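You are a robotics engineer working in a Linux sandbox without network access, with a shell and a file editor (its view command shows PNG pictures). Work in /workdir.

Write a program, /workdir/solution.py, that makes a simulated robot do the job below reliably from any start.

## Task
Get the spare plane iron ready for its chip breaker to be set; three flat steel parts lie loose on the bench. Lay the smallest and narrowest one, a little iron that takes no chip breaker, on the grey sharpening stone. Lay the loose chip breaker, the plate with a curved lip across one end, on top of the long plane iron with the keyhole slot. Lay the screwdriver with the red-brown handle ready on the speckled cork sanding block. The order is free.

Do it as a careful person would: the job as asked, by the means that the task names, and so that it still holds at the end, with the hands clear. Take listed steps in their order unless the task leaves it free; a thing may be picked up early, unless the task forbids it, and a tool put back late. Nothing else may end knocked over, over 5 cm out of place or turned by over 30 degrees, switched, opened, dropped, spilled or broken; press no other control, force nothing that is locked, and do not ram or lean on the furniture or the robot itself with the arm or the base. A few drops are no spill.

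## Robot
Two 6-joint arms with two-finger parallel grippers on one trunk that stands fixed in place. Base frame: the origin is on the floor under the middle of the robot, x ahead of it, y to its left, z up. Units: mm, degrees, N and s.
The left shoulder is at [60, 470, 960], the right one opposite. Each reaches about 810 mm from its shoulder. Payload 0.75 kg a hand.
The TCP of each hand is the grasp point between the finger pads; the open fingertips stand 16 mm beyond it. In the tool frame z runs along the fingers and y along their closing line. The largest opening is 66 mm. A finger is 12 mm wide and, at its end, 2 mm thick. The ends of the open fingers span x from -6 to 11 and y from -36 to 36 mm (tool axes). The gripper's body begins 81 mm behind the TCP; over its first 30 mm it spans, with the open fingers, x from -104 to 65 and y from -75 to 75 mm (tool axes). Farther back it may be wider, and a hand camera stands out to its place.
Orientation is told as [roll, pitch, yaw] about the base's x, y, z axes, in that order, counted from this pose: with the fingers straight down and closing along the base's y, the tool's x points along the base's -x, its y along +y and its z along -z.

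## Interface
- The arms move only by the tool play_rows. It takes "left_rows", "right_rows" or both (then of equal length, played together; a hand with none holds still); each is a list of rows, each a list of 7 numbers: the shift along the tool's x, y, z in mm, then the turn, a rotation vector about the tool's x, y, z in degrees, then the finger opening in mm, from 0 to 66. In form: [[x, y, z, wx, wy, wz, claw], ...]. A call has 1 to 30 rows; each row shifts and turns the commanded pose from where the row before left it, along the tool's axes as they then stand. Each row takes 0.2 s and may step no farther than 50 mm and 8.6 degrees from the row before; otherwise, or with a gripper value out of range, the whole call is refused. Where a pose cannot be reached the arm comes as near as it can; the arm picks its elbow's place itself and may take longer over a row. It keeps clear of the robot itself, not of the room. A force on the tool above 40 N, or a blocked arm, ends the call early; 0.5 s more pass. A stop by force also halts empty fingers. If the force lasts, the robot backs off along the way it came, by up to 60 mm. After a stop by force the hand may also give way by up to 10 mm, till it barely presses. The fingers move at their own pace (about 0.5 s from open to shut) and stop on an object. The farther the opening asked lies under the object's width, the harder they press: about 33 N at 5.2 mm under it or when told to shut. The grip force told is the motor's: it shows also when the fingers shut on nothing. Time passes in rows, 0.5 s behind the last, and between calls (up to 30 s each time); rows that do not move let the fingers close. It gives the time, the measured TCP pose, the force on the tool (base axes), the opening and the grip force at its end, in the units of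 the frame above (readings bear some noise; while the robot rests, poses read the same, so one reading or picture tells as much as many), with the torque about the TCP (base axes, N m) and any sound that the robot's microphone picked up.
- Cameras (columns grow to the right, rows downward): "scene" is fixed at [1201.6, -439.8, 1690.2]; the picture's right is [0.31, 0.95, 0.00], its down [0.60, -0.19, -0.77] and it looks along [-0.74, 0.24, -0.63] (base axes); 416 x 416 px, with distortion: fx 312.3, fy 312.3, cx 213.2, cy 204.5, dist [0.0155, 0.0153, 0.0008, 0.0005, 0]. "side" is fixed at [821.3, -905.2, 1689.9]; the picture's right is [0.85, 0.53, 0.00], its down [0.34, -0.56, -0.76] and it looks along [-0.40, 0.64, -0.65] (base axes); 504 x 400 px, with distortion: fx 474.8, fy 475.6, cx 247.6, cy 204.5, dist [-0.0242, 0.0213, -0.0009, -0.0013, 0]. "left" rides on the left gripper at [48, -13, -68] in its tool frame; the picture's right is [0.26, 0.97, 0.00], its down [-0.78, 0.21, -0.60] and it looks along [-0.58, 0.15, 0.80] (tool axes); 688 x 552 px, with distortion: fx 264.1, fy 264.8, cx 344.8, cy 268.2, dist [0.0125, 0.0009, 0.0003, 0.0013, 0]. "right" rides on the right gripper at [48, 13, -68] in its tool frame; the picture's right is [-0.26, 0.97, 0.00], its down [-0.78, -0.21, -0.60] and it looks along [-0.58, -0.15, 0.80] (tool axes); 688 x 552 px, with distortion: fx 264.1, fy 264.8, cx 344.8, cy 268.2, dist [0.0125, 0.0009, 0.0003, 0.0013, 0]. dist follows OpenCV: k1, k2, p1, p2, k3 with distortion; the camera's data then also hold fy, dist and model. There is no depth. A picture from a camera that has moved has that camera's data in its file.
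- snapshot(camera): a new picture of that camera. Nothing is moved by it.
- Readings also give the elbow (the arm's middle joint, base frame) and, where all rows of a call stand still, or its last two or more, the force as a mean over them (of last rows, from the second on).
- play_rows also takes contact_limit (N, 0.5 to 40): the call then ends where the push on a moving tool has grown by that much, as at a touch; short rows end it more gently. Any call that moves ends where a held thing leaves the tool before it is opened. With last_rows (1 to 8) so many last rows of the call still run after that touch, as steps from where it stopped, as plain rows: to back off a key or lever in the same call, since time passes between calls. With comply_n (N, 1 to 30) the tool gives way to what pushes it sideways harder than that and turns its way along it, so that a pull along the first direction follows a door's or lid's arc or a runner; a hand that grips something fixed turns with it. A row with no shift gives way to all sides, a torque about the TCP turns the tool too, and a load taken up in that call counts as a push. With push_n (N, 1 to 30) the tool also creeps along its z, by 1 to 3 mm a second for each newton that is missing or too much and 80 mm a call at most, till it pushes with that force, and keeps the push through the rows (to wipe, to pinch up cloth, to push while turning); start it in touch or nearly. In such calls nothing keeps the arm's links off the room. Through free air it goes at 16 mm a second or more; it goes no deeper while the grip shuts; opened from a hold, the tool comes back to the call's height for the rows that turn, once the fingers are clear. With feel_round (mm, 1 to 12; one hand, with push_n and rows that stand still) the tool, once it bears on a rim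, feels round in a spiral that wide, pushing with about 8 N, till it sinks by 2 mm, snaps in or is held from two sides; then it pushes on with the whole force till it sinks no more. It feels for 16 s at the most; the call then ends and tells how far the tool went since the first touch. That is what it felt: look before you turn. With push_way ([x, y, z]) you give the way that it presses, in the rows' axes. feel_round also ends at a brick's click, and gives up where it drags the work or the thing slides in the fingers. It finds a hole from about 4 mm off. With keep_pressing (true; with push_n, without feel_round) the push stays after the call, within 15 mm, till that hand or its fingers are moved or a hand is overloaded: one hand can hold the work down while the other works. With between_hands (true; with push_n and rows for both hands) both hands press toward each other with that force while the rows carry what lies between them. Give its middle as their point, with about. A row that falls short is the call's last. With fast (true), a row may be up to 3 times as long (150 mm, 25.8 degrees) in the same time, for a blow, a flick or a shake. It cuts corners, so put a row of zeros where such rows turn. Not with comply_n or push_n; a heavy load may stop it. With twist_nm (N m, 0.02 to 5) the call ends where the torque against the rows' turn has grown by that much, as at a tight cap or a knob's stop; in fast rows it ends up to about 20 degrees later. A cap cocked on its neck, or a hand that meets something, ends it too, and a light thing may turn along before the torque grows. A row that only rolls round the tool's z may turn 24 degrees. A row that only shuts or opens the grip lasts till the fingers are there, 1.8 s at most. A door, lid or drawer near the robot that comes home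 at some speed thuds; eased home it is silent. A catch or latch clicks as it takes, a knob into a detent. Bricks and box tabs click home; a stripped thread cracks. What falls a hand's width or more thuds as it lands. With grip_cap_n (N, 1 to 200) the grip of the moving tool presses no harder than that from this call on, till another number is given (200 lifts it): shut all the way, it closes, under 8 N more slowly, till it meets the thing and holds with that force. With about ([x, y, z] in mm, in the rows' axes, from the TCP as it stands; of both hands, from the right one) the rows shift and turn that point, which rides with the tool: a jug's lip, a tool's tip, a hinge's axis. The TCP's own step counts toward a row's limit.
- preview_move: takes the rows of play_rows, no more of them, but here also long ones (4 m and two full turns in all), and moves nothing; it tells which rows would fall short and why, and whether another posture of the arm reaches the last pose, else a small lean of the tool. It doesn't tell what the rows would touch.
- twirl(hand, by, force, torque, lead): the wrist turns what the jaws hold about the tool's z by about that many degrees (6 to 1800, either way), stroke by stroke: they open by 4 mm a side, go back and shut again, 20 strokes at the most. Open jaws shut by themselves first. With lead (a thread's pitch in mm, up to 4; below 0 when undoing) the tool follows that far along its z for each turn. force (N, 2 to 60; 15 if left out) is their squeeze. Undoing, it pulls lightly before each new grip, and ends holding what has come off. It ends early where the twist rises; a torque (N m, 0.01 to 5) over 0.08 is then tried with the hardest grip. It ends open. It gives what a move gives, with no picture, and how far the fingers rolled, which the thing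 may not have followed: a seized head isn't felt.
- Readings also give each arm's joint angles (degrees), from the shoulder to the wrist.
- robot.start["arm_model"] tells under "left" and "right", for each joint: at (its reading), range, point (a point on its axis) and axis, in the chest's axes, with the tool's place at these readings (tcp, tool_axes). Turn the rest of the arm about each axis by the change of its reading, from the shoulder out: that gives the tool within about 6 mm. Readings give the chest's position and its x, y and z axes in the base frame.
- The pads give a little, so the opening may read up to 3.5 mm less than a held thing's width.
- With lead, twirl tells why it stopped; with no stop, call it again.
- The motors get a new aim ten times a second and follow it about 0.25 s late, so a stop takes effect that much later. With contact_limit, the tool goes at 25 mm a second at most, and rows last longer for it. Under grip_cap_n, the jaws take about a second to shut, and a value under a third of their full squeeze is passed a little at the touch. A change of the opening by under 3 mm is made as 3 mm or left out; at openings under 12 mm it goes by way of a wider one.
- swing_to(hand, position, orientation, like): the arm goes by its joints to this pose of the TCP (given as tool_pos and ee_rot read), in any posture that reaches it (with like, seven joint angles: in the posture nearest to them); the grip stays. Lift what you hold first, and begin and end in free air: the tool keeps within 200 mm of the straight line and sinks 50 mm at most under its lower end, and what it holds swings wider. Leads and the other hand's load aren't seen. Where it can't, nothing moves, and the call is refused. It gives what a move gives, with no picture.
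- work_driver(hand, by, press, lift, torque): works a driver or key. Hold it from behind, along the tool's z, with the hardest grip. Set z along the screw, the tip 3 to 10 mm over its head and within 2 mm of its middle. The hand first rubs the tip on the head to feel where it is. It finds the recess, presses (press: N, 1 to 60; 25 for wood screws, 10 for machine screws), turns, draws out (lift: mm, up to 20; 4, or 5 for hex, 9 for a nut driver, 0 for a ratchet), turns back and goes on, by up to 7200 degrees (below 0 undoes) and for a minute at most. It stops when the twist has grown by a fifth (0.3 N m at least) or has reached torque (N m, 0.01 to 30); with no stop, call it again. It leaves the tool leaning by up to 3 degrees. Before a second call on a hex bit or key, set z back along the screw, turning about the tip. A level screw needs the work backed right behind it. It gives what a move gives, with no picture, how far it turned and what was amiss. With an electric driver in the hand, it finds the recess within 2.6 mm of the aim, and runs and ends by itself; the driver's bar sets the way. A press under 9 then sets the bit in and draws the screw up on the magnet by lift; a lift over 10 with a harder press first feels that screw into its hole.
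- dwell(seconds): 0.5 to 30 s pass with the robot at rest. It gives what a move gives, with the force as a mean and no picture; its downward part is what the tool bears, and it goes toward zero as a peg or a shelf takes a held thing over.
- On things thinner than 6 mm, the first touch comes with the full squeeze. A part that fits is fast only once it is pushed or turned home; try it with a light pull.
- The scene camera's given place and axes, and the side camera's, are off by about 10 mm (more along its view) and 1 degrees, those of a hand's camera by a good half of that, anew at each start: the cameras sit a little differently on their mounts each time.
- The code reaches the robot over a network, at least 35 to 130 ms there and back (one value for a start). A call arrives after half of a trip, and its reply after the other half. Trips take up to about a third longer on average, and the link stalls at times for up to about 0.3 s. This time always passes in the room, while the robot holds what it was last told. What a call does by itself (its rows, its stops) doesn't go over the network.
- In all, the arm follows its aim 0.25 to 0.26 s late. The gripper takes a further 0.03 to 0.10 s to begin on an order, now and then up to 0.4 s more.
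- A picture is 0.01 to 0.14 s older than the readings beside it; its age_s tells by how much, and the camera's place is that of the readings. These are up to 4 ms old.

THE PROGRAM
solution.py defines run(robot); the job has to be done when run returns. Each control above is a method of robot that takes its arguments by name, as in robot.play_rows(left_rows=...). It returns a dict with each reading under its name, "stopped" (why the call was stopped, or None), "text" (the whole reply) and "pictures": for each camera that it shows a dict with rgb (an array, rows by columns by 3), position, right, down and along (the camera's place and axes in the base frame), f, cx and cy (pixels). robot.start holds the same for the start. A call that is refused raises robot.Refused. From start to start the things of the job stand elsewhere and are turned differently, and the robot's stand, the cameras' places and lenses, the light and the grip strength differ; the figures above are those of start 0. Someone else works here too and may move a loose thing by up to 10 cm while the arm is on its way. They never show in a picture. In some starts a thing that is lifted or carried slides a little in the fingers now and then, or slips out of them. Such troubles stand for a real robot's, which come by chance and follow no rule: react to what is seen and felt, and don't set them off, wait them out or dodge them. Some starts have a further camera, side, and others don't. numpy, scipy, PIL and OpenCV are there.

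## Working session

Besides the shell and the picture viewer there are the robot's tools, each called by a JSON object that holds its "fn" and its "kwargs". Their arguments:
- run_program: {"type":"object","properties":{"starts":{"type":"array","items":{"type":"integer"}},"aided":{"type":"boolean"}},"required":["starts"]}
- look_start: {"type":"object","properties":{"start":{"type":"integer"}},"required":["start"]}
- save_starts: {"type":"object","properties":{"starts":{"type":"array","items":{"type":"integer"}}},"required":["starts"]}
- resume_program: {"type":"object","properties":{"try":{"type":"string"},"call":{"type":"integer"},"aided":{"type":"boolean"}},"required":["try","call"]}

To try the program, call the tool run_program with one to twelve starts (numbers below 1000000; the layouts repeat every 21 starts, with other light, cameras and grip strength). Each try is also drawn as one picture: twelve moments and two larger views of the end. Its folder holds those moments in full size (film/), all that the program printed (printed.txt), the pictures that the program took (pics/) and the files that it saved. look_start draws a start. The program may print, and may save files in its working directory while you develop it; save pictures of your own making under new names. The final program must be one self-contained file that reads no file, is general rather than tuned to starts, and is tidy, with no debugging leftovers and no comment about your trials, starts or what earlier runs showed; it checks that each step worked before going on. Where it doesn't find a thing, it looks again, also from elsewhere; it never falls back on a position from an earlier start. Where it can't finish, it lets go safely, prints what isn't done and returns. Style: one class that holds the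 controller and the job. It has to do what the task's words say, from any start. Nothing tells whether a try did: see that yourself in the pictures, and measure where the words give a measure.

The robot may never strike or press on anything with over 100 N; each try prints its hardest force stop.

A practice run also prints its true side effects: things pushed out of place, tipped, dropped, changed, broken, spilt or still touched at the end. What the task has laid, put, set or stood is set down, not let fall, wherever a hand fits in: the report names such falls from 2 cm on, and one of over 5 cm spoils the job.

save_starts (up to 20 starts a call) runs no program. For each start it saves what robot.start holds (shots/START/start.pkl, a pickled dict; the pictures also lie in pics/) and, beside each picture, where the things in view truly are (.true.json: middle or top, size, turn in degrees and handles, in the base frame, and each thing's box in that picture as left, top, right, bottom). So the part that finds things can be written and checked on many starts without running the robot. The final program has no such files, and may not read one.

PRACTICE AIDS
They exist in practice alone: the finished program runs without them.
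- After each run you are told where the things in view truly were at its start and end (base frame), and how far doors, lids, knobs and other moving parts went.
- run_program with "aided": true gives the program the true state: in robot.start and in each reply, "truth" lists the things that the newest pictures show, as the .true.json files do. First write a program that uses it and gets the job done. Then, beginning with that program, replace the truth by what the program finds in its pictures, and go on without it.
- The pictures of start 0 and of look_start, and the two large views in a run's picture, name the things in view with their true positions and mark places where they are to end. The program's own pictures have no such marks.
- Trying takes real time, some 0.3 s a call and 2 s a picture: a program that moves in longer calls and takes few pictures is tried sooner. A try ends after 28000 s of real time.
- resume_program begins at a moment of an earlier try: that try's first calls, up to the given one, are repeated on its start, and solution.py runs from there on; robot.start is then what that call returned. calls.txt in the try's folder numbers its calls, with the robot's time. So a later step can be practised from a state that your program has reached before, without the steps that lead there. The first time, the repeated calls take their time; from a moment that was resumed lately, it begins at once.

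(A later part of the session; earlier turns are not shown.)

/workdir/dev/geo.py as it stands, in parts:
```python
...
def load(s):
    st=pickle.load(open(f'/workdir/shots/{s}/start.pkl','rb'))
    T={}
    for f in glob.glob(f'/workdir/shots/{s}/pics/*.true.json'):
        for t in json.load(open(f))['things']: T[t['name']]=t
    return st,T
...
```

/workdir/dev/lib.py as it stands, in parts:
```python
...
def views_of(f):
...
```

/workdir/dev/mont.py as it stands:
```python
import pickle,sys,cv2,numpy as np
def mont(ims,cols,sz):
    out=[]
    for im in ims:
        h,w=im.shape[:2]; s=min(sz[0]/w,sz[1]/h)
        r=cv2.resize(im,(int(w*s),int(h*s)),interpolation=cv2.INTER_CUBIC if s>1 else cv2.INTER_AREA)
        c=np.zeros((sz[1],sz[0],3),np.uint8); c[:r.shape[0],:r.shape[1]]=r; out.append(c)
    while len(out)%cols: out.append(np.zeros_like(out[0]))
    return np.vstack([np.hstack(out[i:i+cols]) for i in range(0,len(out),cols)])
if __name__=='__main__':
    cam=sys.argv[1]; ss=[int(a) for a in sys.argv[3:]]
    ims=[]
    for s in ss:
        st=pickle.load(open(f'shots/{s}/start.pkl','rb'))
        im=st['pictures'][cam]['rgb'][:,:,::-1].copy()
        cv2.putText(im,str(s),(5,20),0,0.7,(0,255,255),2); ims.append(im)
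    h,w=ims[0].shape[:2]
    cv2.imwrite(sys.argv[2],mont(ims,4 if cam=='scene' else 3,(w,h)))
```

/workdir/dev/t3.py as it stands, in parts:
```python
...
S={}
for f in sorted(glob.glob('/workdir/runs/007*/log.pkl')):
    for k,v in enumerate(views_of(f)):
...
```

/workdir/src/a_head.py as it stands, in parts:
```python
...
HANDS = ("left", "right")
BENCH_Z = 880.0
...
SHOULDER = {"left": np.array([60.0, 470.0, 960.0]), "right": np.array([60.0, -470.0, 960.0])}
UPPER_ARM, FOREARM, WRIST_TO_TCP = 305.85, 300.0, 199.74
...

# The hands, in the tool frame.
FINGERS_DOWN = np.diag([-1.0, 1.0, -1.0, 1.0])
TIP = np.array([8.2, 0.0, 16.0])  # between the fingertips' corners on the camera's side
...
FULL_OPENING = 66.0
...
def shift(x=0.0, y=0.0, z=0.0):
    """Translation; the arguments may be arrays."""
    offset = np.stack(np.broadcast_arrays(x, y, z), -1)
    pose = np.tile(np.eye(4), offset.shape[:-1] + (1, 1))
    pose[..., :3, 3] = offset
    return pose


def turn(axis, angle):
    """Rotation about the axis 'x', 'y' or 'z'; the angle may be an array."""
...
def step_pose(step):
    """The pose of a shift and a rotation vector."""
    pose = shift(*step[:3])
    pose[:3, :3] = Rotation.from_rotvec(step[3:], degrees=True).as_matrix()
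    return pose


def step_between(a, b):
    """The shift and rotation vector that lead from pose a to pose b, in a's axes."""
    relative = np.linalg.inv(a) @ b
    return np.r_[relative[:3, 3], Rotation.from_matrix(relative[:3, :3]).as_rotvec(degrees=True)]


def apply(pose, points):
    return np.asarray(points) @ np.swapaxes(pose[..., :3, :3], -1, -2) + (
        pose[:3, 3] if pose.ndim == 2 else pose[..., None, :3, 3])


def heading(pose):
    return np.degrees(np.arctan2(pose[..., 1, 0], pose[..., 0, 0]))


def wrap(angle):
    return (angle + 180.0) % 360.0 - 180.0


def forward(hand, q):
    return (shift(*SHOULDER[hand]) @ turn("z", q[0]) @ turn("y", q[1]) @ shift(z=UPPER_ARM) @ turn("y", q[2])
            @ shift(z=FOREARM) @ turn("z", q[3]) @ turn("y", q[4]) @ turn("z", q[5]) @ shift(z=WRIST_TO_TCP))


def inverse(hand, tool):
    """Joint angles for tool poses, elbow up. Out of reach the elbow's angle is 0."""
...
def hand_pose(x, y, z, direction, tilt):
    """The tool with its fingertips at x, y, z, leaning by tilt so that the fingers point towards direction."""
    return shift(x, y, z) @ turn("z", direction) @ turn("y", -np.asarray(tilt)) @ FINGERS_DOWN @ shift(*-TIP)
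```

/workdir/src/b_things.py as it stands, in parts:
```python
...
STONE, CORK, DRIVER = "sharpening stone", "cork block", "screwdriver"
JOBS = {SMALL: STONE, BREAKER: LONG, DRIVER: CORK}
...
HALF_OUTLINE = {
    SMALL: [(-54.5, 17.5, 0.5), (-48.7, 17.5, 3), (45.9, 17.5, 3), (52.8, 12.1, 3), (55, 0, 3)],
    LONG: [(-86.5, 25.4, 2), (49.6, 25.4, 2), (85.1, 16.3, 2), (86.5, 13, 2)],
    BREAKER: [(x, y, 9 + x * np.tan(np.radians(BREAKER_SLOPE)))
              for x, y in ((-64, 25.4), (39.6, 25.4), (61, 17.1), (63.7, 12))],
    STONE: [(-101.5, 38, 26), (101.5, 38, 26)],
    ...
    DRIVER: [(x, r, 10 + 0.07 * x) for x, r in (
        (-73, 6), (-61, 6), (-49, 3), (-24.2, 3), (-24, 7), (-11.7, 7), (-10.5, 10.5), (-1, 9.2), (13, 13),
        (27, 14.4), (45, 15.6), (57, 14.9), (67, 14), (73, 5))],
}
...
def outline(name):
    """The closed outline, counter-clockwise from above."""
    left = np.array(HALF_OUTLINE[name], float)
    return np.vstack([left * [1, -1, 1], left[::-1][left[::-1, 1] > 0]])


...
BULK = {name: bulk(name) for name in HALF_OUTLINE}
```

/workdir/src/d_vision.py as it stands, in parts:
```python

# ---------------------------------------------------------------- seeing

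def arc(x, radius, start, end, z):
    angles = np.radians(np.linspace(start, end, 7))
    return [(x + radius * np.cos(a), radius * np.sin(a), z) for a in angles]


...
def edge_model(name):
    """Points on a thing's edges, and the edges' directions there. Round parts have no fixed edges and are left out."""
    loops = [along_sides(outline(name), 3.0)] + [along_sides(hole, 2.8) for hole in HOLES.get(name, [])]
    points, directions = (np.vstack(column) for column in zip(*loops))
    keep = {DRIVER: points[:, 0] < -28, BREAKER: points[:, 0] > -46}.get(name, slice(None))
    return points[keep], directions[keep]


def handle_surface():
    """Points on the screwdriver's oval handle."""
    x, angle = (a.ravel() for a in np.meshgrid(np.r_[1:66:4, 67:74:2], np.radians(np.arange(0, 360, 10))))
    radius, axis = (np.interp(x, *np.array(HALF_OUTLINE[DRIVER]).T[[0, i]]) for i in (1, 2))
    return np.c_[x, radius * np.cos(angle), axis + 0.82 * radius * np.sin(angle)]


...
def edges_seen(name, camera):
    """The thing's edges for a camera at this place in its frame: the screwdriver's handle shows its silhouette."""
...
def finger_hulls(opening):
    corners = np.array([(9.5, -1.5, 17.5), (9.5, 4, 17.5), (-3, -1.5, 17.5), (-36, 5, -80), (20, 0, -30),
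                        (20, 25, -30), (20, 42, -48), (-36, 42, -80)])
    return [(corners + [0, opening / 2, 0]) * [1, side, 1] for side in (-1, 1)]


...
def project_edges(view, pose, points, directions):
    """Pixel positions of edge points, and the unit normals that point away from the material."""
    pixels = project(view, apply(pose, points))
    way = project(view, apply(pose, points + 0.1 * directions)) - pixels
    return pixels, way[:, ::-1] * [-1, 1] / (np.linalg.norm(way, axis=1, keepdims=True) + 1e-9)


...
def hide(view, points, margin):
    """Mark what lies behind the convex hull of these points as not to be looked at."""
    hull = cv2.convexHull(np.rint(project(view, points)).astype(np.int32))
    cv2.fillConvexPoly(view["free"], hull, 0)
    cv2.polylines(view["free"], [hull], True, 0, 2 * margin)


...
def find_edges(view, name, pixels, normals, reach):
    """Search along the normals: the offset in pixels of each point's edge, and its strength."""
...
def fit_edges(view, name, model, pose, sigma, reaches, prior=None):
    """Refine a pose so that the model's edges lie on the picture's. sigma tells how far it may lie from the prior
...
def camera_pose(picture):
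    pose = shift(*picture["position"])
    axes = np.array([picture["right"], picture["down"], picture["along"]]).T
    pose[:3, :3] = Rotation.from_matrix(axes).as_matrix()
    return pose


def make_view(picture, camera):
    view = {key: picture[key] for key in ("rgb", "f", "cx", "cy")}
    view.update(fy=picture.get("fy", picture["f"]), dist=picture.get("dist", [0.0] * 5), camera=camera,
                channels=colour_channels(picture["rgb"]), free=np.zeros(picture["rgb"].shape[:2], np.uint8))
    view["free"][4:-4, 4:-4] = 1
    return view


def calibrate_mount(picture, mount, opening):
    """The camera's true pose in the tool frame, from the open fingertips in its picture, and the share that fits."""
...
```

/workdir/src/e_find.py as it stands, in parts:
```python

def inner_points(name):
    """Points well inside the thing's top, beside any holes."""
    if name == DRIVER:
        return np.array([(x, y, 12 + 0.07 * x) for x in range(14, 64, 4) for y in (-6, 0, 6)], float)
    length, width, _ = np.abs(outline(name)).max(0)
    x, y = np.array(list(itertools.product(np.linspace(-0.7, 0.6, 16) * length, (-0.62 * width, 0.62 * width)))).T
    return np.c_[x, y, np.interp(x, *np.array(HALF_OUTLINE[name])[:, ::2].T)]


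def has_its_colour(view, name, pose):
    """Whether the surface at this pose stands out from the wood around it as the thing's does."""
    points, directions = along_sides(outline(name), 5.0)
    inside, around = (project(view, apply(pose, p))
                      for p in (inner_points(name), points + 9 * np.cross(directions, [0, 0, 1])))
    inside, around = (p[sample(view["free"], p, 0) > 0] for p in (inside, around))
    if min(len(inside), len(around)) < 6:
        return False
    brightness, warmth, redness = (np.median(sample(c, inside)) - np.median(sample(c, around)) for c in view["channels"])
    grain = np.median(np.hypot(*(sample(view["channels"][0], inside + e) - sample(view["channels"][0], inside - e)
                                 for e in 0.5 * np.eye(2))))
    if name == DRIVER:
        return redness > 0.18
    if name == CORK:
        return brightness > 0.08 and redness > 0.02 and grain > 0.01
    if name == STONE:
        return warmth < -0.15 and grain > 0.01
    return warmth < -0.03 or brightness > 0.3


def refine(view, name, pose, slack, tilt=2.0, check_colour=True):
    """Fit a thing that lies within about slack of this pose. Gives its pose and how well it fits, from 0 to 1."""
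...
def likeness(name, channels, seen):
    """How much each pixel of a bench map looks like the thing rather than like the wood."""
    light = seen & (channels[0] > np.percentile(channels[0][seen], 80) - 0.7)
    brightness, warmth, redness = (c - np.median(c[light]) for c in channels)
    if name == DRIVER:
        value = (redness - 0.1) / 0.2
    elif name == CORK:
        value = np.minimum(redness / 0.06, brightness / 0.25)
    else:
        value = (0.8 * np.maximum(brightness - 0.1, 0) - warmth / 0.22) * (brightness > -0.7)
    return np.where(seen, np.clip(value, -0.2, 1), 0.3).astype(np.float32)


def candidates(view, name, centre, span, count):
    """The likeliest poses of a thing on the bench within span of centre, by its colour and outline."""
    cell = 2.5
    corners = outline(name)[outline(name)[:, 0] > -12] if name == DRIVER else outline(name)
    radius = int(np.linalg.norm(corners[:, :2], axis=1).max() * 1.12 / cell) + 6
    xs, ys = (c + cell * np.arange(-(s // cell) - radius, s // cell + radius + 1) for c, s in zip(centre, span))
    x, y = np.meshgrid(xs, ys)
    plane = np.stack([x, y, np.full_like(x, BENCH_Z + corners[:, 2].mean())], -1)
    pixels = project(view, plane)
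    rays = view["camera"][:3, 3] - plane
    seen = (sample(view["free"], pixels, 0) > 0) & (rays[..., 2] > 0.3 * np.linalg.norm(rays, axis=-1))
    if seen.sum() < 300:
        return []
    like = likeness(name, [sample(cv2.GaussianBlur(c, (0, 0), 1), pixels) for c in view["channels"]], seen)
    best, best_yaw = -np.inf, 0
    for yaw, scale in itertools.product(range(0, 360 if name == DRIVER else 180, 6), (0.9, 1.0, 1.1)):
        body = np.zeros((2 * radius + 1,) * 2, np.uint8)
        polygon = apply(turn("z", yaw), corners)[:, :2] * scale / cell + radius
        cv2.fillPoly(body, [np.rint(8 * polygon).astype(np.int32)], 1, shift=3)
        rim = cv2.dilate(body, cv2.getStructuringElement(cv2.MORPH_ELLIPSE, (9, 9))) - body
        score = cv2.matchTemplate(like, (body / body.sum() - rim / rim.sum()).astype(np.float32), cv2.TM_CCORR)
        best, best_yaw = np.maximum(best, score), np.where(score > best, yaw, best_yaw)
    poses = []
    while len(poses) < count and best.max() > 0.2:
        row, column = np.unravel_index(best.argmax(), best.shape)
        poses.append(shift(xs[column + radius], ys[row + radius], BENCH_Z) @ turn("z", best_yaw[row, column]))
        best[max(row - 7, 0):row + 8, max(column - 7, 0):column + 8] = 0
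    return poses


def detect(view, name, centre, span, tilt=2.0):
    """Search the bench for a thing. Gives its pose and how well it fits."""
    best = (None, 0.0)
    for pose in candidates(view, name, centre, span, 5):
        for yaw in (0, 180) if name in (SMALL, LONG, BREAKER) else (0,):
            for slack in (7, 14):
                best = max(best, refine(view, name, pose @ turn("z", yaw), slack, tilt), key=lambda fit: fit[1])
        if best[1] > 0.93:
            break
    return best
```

View /workdir/tmp/m1.png

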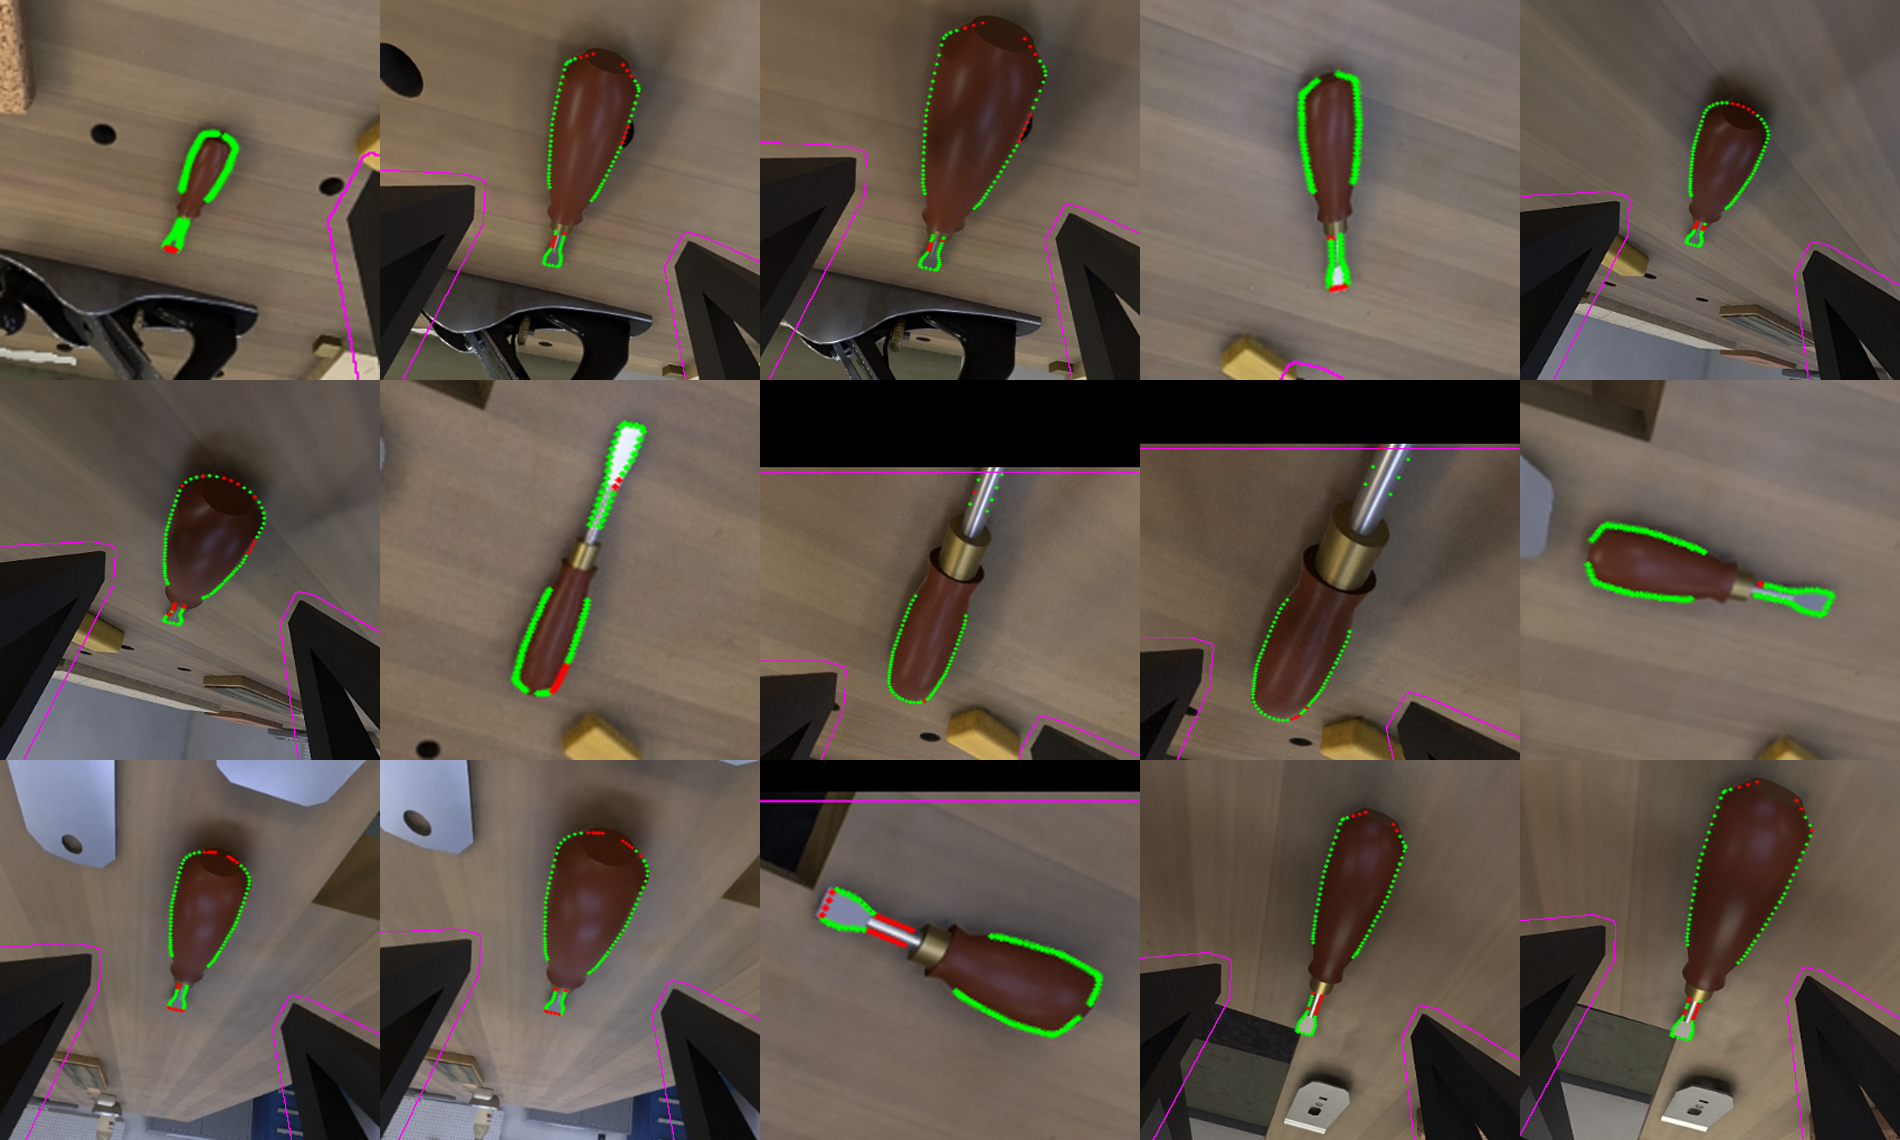

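```bash
cd /workdir/dev; python - <<'E'
import json
T=json.load(open('/workdir/shots/0/pics/000_scene.true.json')) if __import__('os').path.exists('/workdir/shots/0/pics/000_scene.true.json') else None
import glob; print(glob.glob('/workdir/shots/0/*')[:5])
print([t for t in (T if isinstance(T,list) else T.get('things',T)) if 'screw' in str(t)])
E
cat > t7.py <<'E'
import lib
from lib import *
from scipy.optimize import least_squares
V=[]
for f in sorted(glob.glob('/workdir/runs/007*/log.pkl')):
    for k,v in enumerate(views_of(f)):
        if DRIVER not in v['tag'] and not (v['tag']=='survey0' and v['hand']=='left'): continue
        Q,q=detect(v,DRIVER,v['truth'][DRIVER][:2,3],(100,100),3.); V.append([v,Q])
def setp(p):
    b,bx,sh,r1,r13,r27,r57,r67,r73,ov,sl=p
    lib.HALF_OUTLINE[DRIVER]=[(x,r,10+sl*x) for x,r in((-73,b),(-61,b),(bx,sh),(-24.2,sh),(-24,7),(-11.7,7),(-10.5,10.5),(-1,r1),(13,r13),(27,r27),(45,15.6),(57,r57),(67,r67),(73,r73))]
    lib.EDGES[DRIVER]=edge_model(DRIVER); H=handle_surface(); ax=10+sl*H[:,0]; H[:,2]=ax+(H[:,2]-ax)*ov/.82; lib.HANDLE=H
def cost(p,keep=False):
    setp(p); c=[]
    for e in V:
        v,Q=e; m=edges_seen(DRIVER,(np.linalg.inv(Q)@v['camera'])[:3,3]); Q,ins,ok=fit_edges(v,DRIVER,m,Q,[8,8,8,.01,3,4],[4,3,2])
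        px,nr=project_edges(v,Q,*m); o,s=find_edges(v,DRIVER,px,nr,4); c.append(np.mean(np.log1p(o[ins]**2)))
        if keep: e[1]=Q
    return np.mean(c)
p=np.array([6,-49,3,9.2,13,14.4,14.9,14,8,.82,.07]); d=np.array([.5,3,.3,.5,.5,.4,.4,.6,1,.04,0]); best=cost(p,True); best=cost(p)
for it in range(5):
    for i in range(10):
        for s in(1,-1):
            q=p.copy(); q[i]+=s*d[i]; c=cost(q)
            if c<best: p,best=q,c; break
    cost(p,True); best=cost(p); print(best,p,flush=True)
    if it in(2,3): d/=2
E
python t7.py
```

```text
['/workdir/shots/0/start.pkl', '/workdir/shots/0/pics']
[{'name': 'chip breaker screwdriver', 'centre': [651.0, 264.0, 890.0], 'size': [32.0, 146.0, 26.0], 'yaw': 88.0, 'tilt': 4, 'foot_top_z': [872.0, 908.0], 'box': [342, 235, 372, 270]}, {'name': 'spare chip breaker screw', 'centre': [440.0, 142.0, 883.0], 'moves': 'turns', 'axis': [0.0, 0.09, -1.0], 'pivot': [440.0, 141.0, 887.0], 'now': 179.9, 'shut_open': [0.0, 180.0]}]
0.1916856970306159 [  6.   -49.     2.7    9.2   13.    14.    14.5   14.     8.     0.78   0.07]
0.18987512763298808 [  6.   -49.     2.4    9.2   13.    14.    14.5   14.     8.     0.78   0.07]
0.18003397509407482 [  6.   -46.     2.4    9.2   13.    14.    14.5   14.     8.     0.78   0.07]
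0.1737057042278888 [  6.   -46.     2.4    8.95  13.    14.    14.5   14.     7.5    0.8    0.07]
0.16893644237854297 [  5.88 -46.75   2.33   9.07  13.    14.    14.5   14.     7.5    0.81   0.07]
```

```bash
cd /workdir; python - <<'E'
p='src/b_things.py'; s=open(p).read()
s=s.replace('''(-73, 6), (-61, 6), (-49, 3), (-24.2, 3), (-24, 7), (-11.7, 7), (-10.5, 10.5), (-1, 9.2), (13, 13),
        (27, 14.4), (45, 15.6), (57, 14.9), (67, 14), (73, 5))]''','''(-73, 6), (-61, 6), (-47, 2.4), (-24.2, 2.4), (-24, 7), (-11.7, 7), (-10.5, 10.5), (-1, 9.1), (13, 13),
        (27, 14.1), (45, 15.5), (57, 14.6), (67, 14), (73, 7.6))]''')
open(p,'w').write(s)

p='src/a_head.py'; s=open(p).read()
s=s.replace('''
# The hands, in the tool frame.''','''REACH = 598.0  # from shoulder to wrist, short of full stretch
# How far each joint's command has to lead it against friction, going backward and going forward.
LEAD_BACK = np.array([-0.18, -1.9, -0.9, -0.2, -0.25, -0.2])
LEAD_AHEAD = np.array([0.18, -0.25, -0.15, 0.2, 0.2, 0.2])

# The hands, in the tool frame.''')
s+='''

def within_reach(hand, tools):
    """Tool poses, drawn level towards the shoulder as far as the arm's reach demands."""
    wrist = tools[..., :3, 3] - WRIST_TO_TCP * tools[..., :3, 2] - SHOULDER[hand]
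    share = np.sqrt(REACH ** 2 - wrist[..., 2] ** 2) / np.hypot(wrist[..., 0], wrist[..., 1])
    return shift(*(wrist[..., i] * np.minimum(share - 1, 0) for i in (0, 1))) @ tools


def level_path(hand, start, goal, height, leg):
    """Tool poses from over start to over goal with the fingertips at this height, turning as the wrist allows."""
    tips, directions, leans = [], [], []
    for pose in (start, goal):
        tip = apply(pose, TIP)
        outward = np.degrees(np.arctan2(*(tip - SHOULDER[hand])[1::-1]))
        direction = outward + wrap(heading(pose @ FINGERS_DOWN) - outward)
        tips.append(np.r_[tip[:2], height])
        directions.append(direction)
        leans.append(turn("z", -direction) @ shift(*-tip) @ pose @ shift(*TIP))
    count = int(max(np.linalg.norm(tips[1] - tips[0]), 2 * abs(directions[1] - directions[0])) / leg) + 1
    return [shift(*(tips[0] + s * (tips[1] - tips[0]))) @ turn("z", directions[0] + s * (directions[1] - directions[0]))
            @ leans[0] @ step_pose(s * step_between(*leans)) @ shift(*-TIP) for s in np.linspace(0, 1, count + 1)]


def inclination(pose):
    return np.degrees(np.arccos(np.clip(pose[2, 2], -1, 1)))


def levelled(pose):
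    """A thing's pose without the slight lean that the errors of arm and fit give it."""
    return shift(*pose[:3, 3]) @ turn("z", heading(pose)) if inclination(pose) < 7 else pose
'''
open(p,'w').write(s)

p='src/e_find.py'; s=open(p).read()
s=s.replace('''def candidates(view, name, centre, span, count):
    """The likeliest poses of a thing on the bench within span of centre, by its colour and outline."""''','''def candidates(view, name, centre, span, count):
    """The likeliest poses of a thing on the bench within span of centre, by its colour and outline."""''')
s=s.replace('''    return warmth < -0.03 or brightness > 0.3
''','''    return (warmth < -0.03 or brightness > 0.3) and grain < 0.03
''')
s=s.replace('''np.where(seen, np.clip(value, -0.2, 1), 0.3)''','''np.where(seen, np.clip(value, -0.2, 1), 0.2)''')
s=s.replace('''for pose in candidates(view, name, centre, span, 5):''','''for pose in candidates(view, name, centre, span, 8):''')
s+='''

def locate(view, name, expected, span, tilt):
    """Find a thing at or near its expected pose, else within span of it. Gives its pose or None."""
    on_bench = expected[2, 3] < BENCH_Z + 14
    best = (None, 0.0)
    for slack in (5, 10, 18):
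        if best[1] < SURE_FIT:
            best = max(best, refine(view, name, expected, slack, tilt, on_bench), key=lambda fit: fit[1])
    if best[1] < SURE_FIT and span:
        found = detect(view, name, expected[:2, 3], (span, span), tilt)
        if found[1] > max(best[1], GOOD_FIT):
            best = found
    return best[0] if best[1] > FAIR_FIT else None
'''
s=s.replace('''

def inner_points''','''

def inner_points''',1)
open(p,'w').write(s)
p='src/d_vision.py'; s=open(p).read()
s=s.replace('''# ---------------------------------------------------------------- seeing
''','''# ---------------------------------------------------------------- seeing

# The share of edge points that has to fit: where a thing is expected, anywhere, and to end a search.
FAIR_FIT, GOOD_FIT, SURE_FIT = 0.68, 0.78, 0.85

''')
open(p,'w').write(s)
E
cat > src/m_job.py <<'E'


# ---------------------------------------------------------------- the controller and the job

class Job:
    """Steers by the hand cameras: every grip and release is made relative to the thing as that hand sees it.
    A step that fails raises RuntimeError; the hand then lets go safely and the part is tried afresh."""

    def __init__(self, robot):
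        self.robot = robot
        self.reading = robot.start
        self.command = {}  # the pose that each arm was last told
        self.claw = dict.fromkeys(HANDS, FULL_OPENING)
        self.twist = {hand: np.eye(4) for hand in HANDS}  # from a tool's reading to its true orientation
        self.doubt = dict.fromkeys(HANDS, 16.0)  # the twist's variance
        self.given_mount = {hand: np.linalg.inv(self.tool(hand)) @ camera_pose(robot.start["pictures"][hand])
                            for hand in HANDS}
        self.mount = {hand: (self.given_mount[hand], 0.0) for hand in HANDS}  # and how well it is calibrated
        self.hand = None  # the hand that is out over the bench
        self.view = None  # its last picture
        self.poses = {}  # where the things were last seen
        self.bench = None  # points known to lie on the bench
        self.held = None  # the name of the part in the fingers and its pose in the tool frame

    # ------------------------------------------------------------ moving

    def tool(self, hand):
        pose = shift(*self.reading[hand + "_tool_pos"])
        pose[:3, :3] = Rotation.from_euler("xyz", self.reading[hand + "_ee_rot"], degrees=True).as_matrix()
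        return pose @ FINGERS_DOWN @ self.twist[hand]

    def joints(self, tools):
        return inverse(self.hand, within_reach(self.hand, tools @ self.twist[self.hand].T))

    def opening(self):
        return self.reading[self.hand + "_gripper_width"]

    def swing(self, hand, pose):
        """Go to a pose by the joints, which also makes the commanded pose known."""
        pose = within_reach(hand, pose @ self.twist[hand].T)
        angles = Rotation.from_matrix((pose @ FINGERS_DOWN)[:3, :3]).as_euler("xyz", degrees=True)
        try:
            self.reading = self.robot.swing_to(hand=hand, position=pose[:3, 3].tolist(), orientation=angles.tolist())
        except self.robot.Refused:
            pose = self.tool(hand) @ self.twist[hand].T
        self.command[hand] = pose

    def play(self, joint_commands):
        """Command these joint angles one after the other, and come to rest."""
        hand, rows = self.hand, []
        for q in joint_commands:
            pose = forward(hand, q)
            step = step_between(self.command[hand], pose)
            for remaining in range(int(max(np.linalg.norm(step[:3]) / 45, np.linalg.norm(step[3:]) / 8)) + 1, 0, -1):
                step = step_between(self.command[hand], pose) / remaining
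                rows.append([*step.tolist(), self.claw[hand]])
                self.command[hand] = self.command[hand] @ step_pose(step)
        rows.append([0.0] * 6 + [self.claw[hand]])
        for first in range(0, len(rows), 30):
            self.reading = self.robot.play_rows(**{hand + "_rows": rows[first:first + 30]})
            stopped = self.reading["stopped"] or ("out of reach" in self.reading["text"] and "out of reach")
            if stopped:
                self.swing(hand, shift(z=8) @ self.tool(hand))
                raise RuntimeError(f"the arm stopped: {stopped}")

    def set_fingers(self, opening):
        self.claw[self.hand] = float(np.clip(opening, 0, FULL_OPENING))
        self.play([])

    def move(self, *waypoints, pace=30.0):
        """Go through the waypoints in straight lines, with the commands leading the joints against friction."""
        path = [self.tool(self.hand)]
        for goal in waypoints:
            start, step = path[-1], step_between(path[-1], goal)
            count = int(max(np.linalg.norm(step[:3]), 5 * np.linalg.norm(step[3:])) / pace) + 1
            path += [start @ step_pose(step * (i + 1) / count) for i in range(count)]
        joints = self.joints(np.array(path))
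        lead, anchor, commands = inverse(self.hand, self.command[self.hand]) - joints[0], joints[0], []
        for q in joints[1:]:
            moved = np.abs(q - anchor) > 0.1
            lead = np.where(moved, np.where(q > anchor, LEAD_AHEAD, LEAD_BACK), lead)
            anchor = np.where(moved, q, anchor)
            commands.append(q + lead)
        self.play(commands)
        self.doubt[self.hand] += np.abs(joints[-1] - joints[0]).max() / 30

    def settle(self, goal, tolerance=1.0):
        """Work off what friction has left of the fingertips' way to the goal, sparing the sticky shoulder."""
        hand, weights = self.hand, np.array([0.6, 1, 1, 1.2, 1.0, 1.0])
        goal = forward(hand, self.joints(goal)) @ shift(*TIP)
        for _ in range(4):
            q = self.joints(self.tool(hand))
            here = forward(hand, q) @ shift(*TIP)
            error = weights * step_between(here, goal)
            if np.linalg.norm(error[:3]) < tolerance and np.linalg.norm(error[3:]) < 2.5 * tolerance:
                return
            slopes = np.array([weights * step_between(here, forward(hand, q + 0.1 * unit) @ shift(*TIP)) / 0.1
                               for unit in np.eye(6)]).T
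            change = np.linalg.solve(slopes.T @ slopes + np.diag([0.3, 8, 0.5, 0.3, 0.3, 0.1]), slopes.T @ error)
            lead = inverse(hand, self.command[hand]) - q
            pushed = change + np.where(change > 0, np.maximum(lead, LEAD_AHEAD), np.minimum(lead, LEAD_BACK))
            self.play([q + np.where(np.abs(change) * np.linalg.norm(slopes, axis=0) > 0.3, pushed, lead)])

    def travel(self, goal):
        """With an empty hand: up, over and down to the goal."""
        start = self.tool(self.hand)
        height = max(BENCH_Z + 90, *(apply(pose, TIP)[2] for pose in (start, goal)))
        self.claw[self.hand] = FULL_OPENING
        self.move(*level_path(self.hand, start, goal, height, 80), goal, pace=38)

    def use(self, hand):
        """Bring the other hand out of this one's way."""
        if self.hand not in (None, hand):
            self.travel(hand_pose(330, 0.85 * SHOULDER[self.hand][1], BENCH_Z + 270, 0, 10))
        self.hand = hand

    # ------------------------------------------------------------ looking

    def look(self):
        """A picture from the hand's camera, with the fingers masked."""
        hand = self.hand
        picture = self.robot.snapshot(camera=hand)["pictures"][hand]
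        if self.held is None and self.mount[hand][1] < 0.88:
            self.mount[hand] = max(self.mount[hand], calibrate_mount(picture, self.given_mount[hand], self.opening()),
                                   key=lambda fit: fit[1])
        tool = camera_pose(picture) @ np.linalg.inv(self.given_mount[hand]) @ self.twist[hand]
        self.view = dict(make_view(picture, tool @ self.mount[hand][0]), tool=tool)
        for hull in finger_hulls(self.opening()):
            hide(self.view, apply(tool, hull), 3)
        return self.view

    def note(self, found):
        """Keep the poses fitted in the last picture, and learn the tool's twist from the way they all lean."""
        hand, tool = self.hand, self.view["tool"]
        leans = [np.degrees(np.cross(pose[:3, 2], [0, 0, 1])) for name, pose in found.items()
                 if name != DRIVER and inclination(self.poses.get(name, np.eye(4))) < 1 and inclination(pose) < 12]
        correction = np.eye(4)
        if leans:
            gain = self.doubt[hand] / (self.doubt[hand] + (0.7 + (tool[2, 3] - BENCH_Z) / 200) ** 2 / len(leans))
            self.doubt[hand] = (1 - gain) * self.doubt[hand] + 0.1
            turning = step_pose(np.r_[0, 0, 0, gain * np.mean(leans, axis=0) @ tool[:3, :3]])
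            self.twist[hand] = self.twist[hand] @ turning
            correction = tool @ turning @ np.linalg.inv(tool)
        self.poses.update({name: levelled(correction @ pose) for name, pose in found.items()})

    def tilt_doubt(self):
        return np.sqrt(self.doubt[self.hand]) + 1.0

    def observe(self, wanted, span=0.0):
        """Look for a thing where it is expected, or within span of there, and refit its neighbours.
        Tells whether it was found."""
        view, found = self.look(), {}
        if self.held:
            self.refit_held()
        near = [name for name, pose in self.poses.items() if name != wanted and not (self.held and name == self.held[0])
                and np.linalg.norm(pose[:2, 3] - view["tool"][:2, 3]) < 220]
        for name in [wanted] + near:
            pose = locate(view, name, self.poses[name], span if name == wanted else min(span, 40), self.tilt_doubt())
            if pose is not None:
                found[name] = pose
                if name in JOBS:
                    hide(view, apply(pose, outline(name) * [0.95, 0.9, 1]), 1)
        self.note(found)
        return wanted in found

    def refit_held(self):
        """Follow the held part as it slides in the fingers, and mask it in the picture."""
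        (part, in_tool), tool = self.held, self.view["tool"]
        pose, quality = max((refine(self.view, part, tool @ in_tool, slack, tilt, False)
                             for slack, tilt in ((3, 3), (8, 6), (16, 10))), key=lambda fit: fit[1])
        if quality > FAIR_FIT:
            self.held = part, np.linalg.inv(tool) @ pose
        rim = np.vstack([BULK[part], BULK[part] - [0, 0, 4]])
        hide(self.view, apply(tool @ self.held[1], rim), 3)

    def survey(self, names):
        """Search the bench from above, from one place after another, until these things are found."""
        places = [(390, 190, 290, 18, 5), (460, 200, 270, 0, 25), (400, 60, 230, 35, 10), (430, 340, 250, -10, 10)]
        for (x, y, height, inward, tilt), hand in itertools.product(places, HANDS):
            missing = [name for name in SEARCH_ORDER if name not in self.poses]
            if not set(names) & set(missing):
                return
            side = np.sign(SHOULDER[hand][1])
            if self.hand not in (None, hand) and y * side * self.tool(self.hand)[1, 3] > -150 * 150:
                self.use(hand)
            self.hand = hand
            self.travel(hand_pose(x, side * y, BENCH_Z + height, -side * inward, tilt))
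            view, found = self.look(), {}
            for name in SEARCH_ORDER:
                if name in missing:
                    pose, quality = detect(view, name, (540, side * 130), (260, 430), self.tilt_doubt())
                    pose = pose if quality > GOOD_FIT else None
                else:
                    pose = locate(view, name, self.poses[name], 40, self.tilt_doubt())
                if pose is not None:
                    found[name] = pose
                    hide(view, apply(pose, outline(name) * [0.95, 0.9, 1]), 1)
            self.note(found)
            for name in set(found) & set(missing):
                self.poses[name] = shift(*self.poses[name][:2, 3], BENCH_Z) @ turn("z", heading(self.poses[name]))
        if set(names) - set(self.poses):
            raise RuntimeError("can't find the " + " and the ".join(sorted(set(names) - set(self.poses))))
E
sed -n 1,5p src/c_plan.py >/dev/null; rm src/m_motion.py
```

```text
(no output)
```

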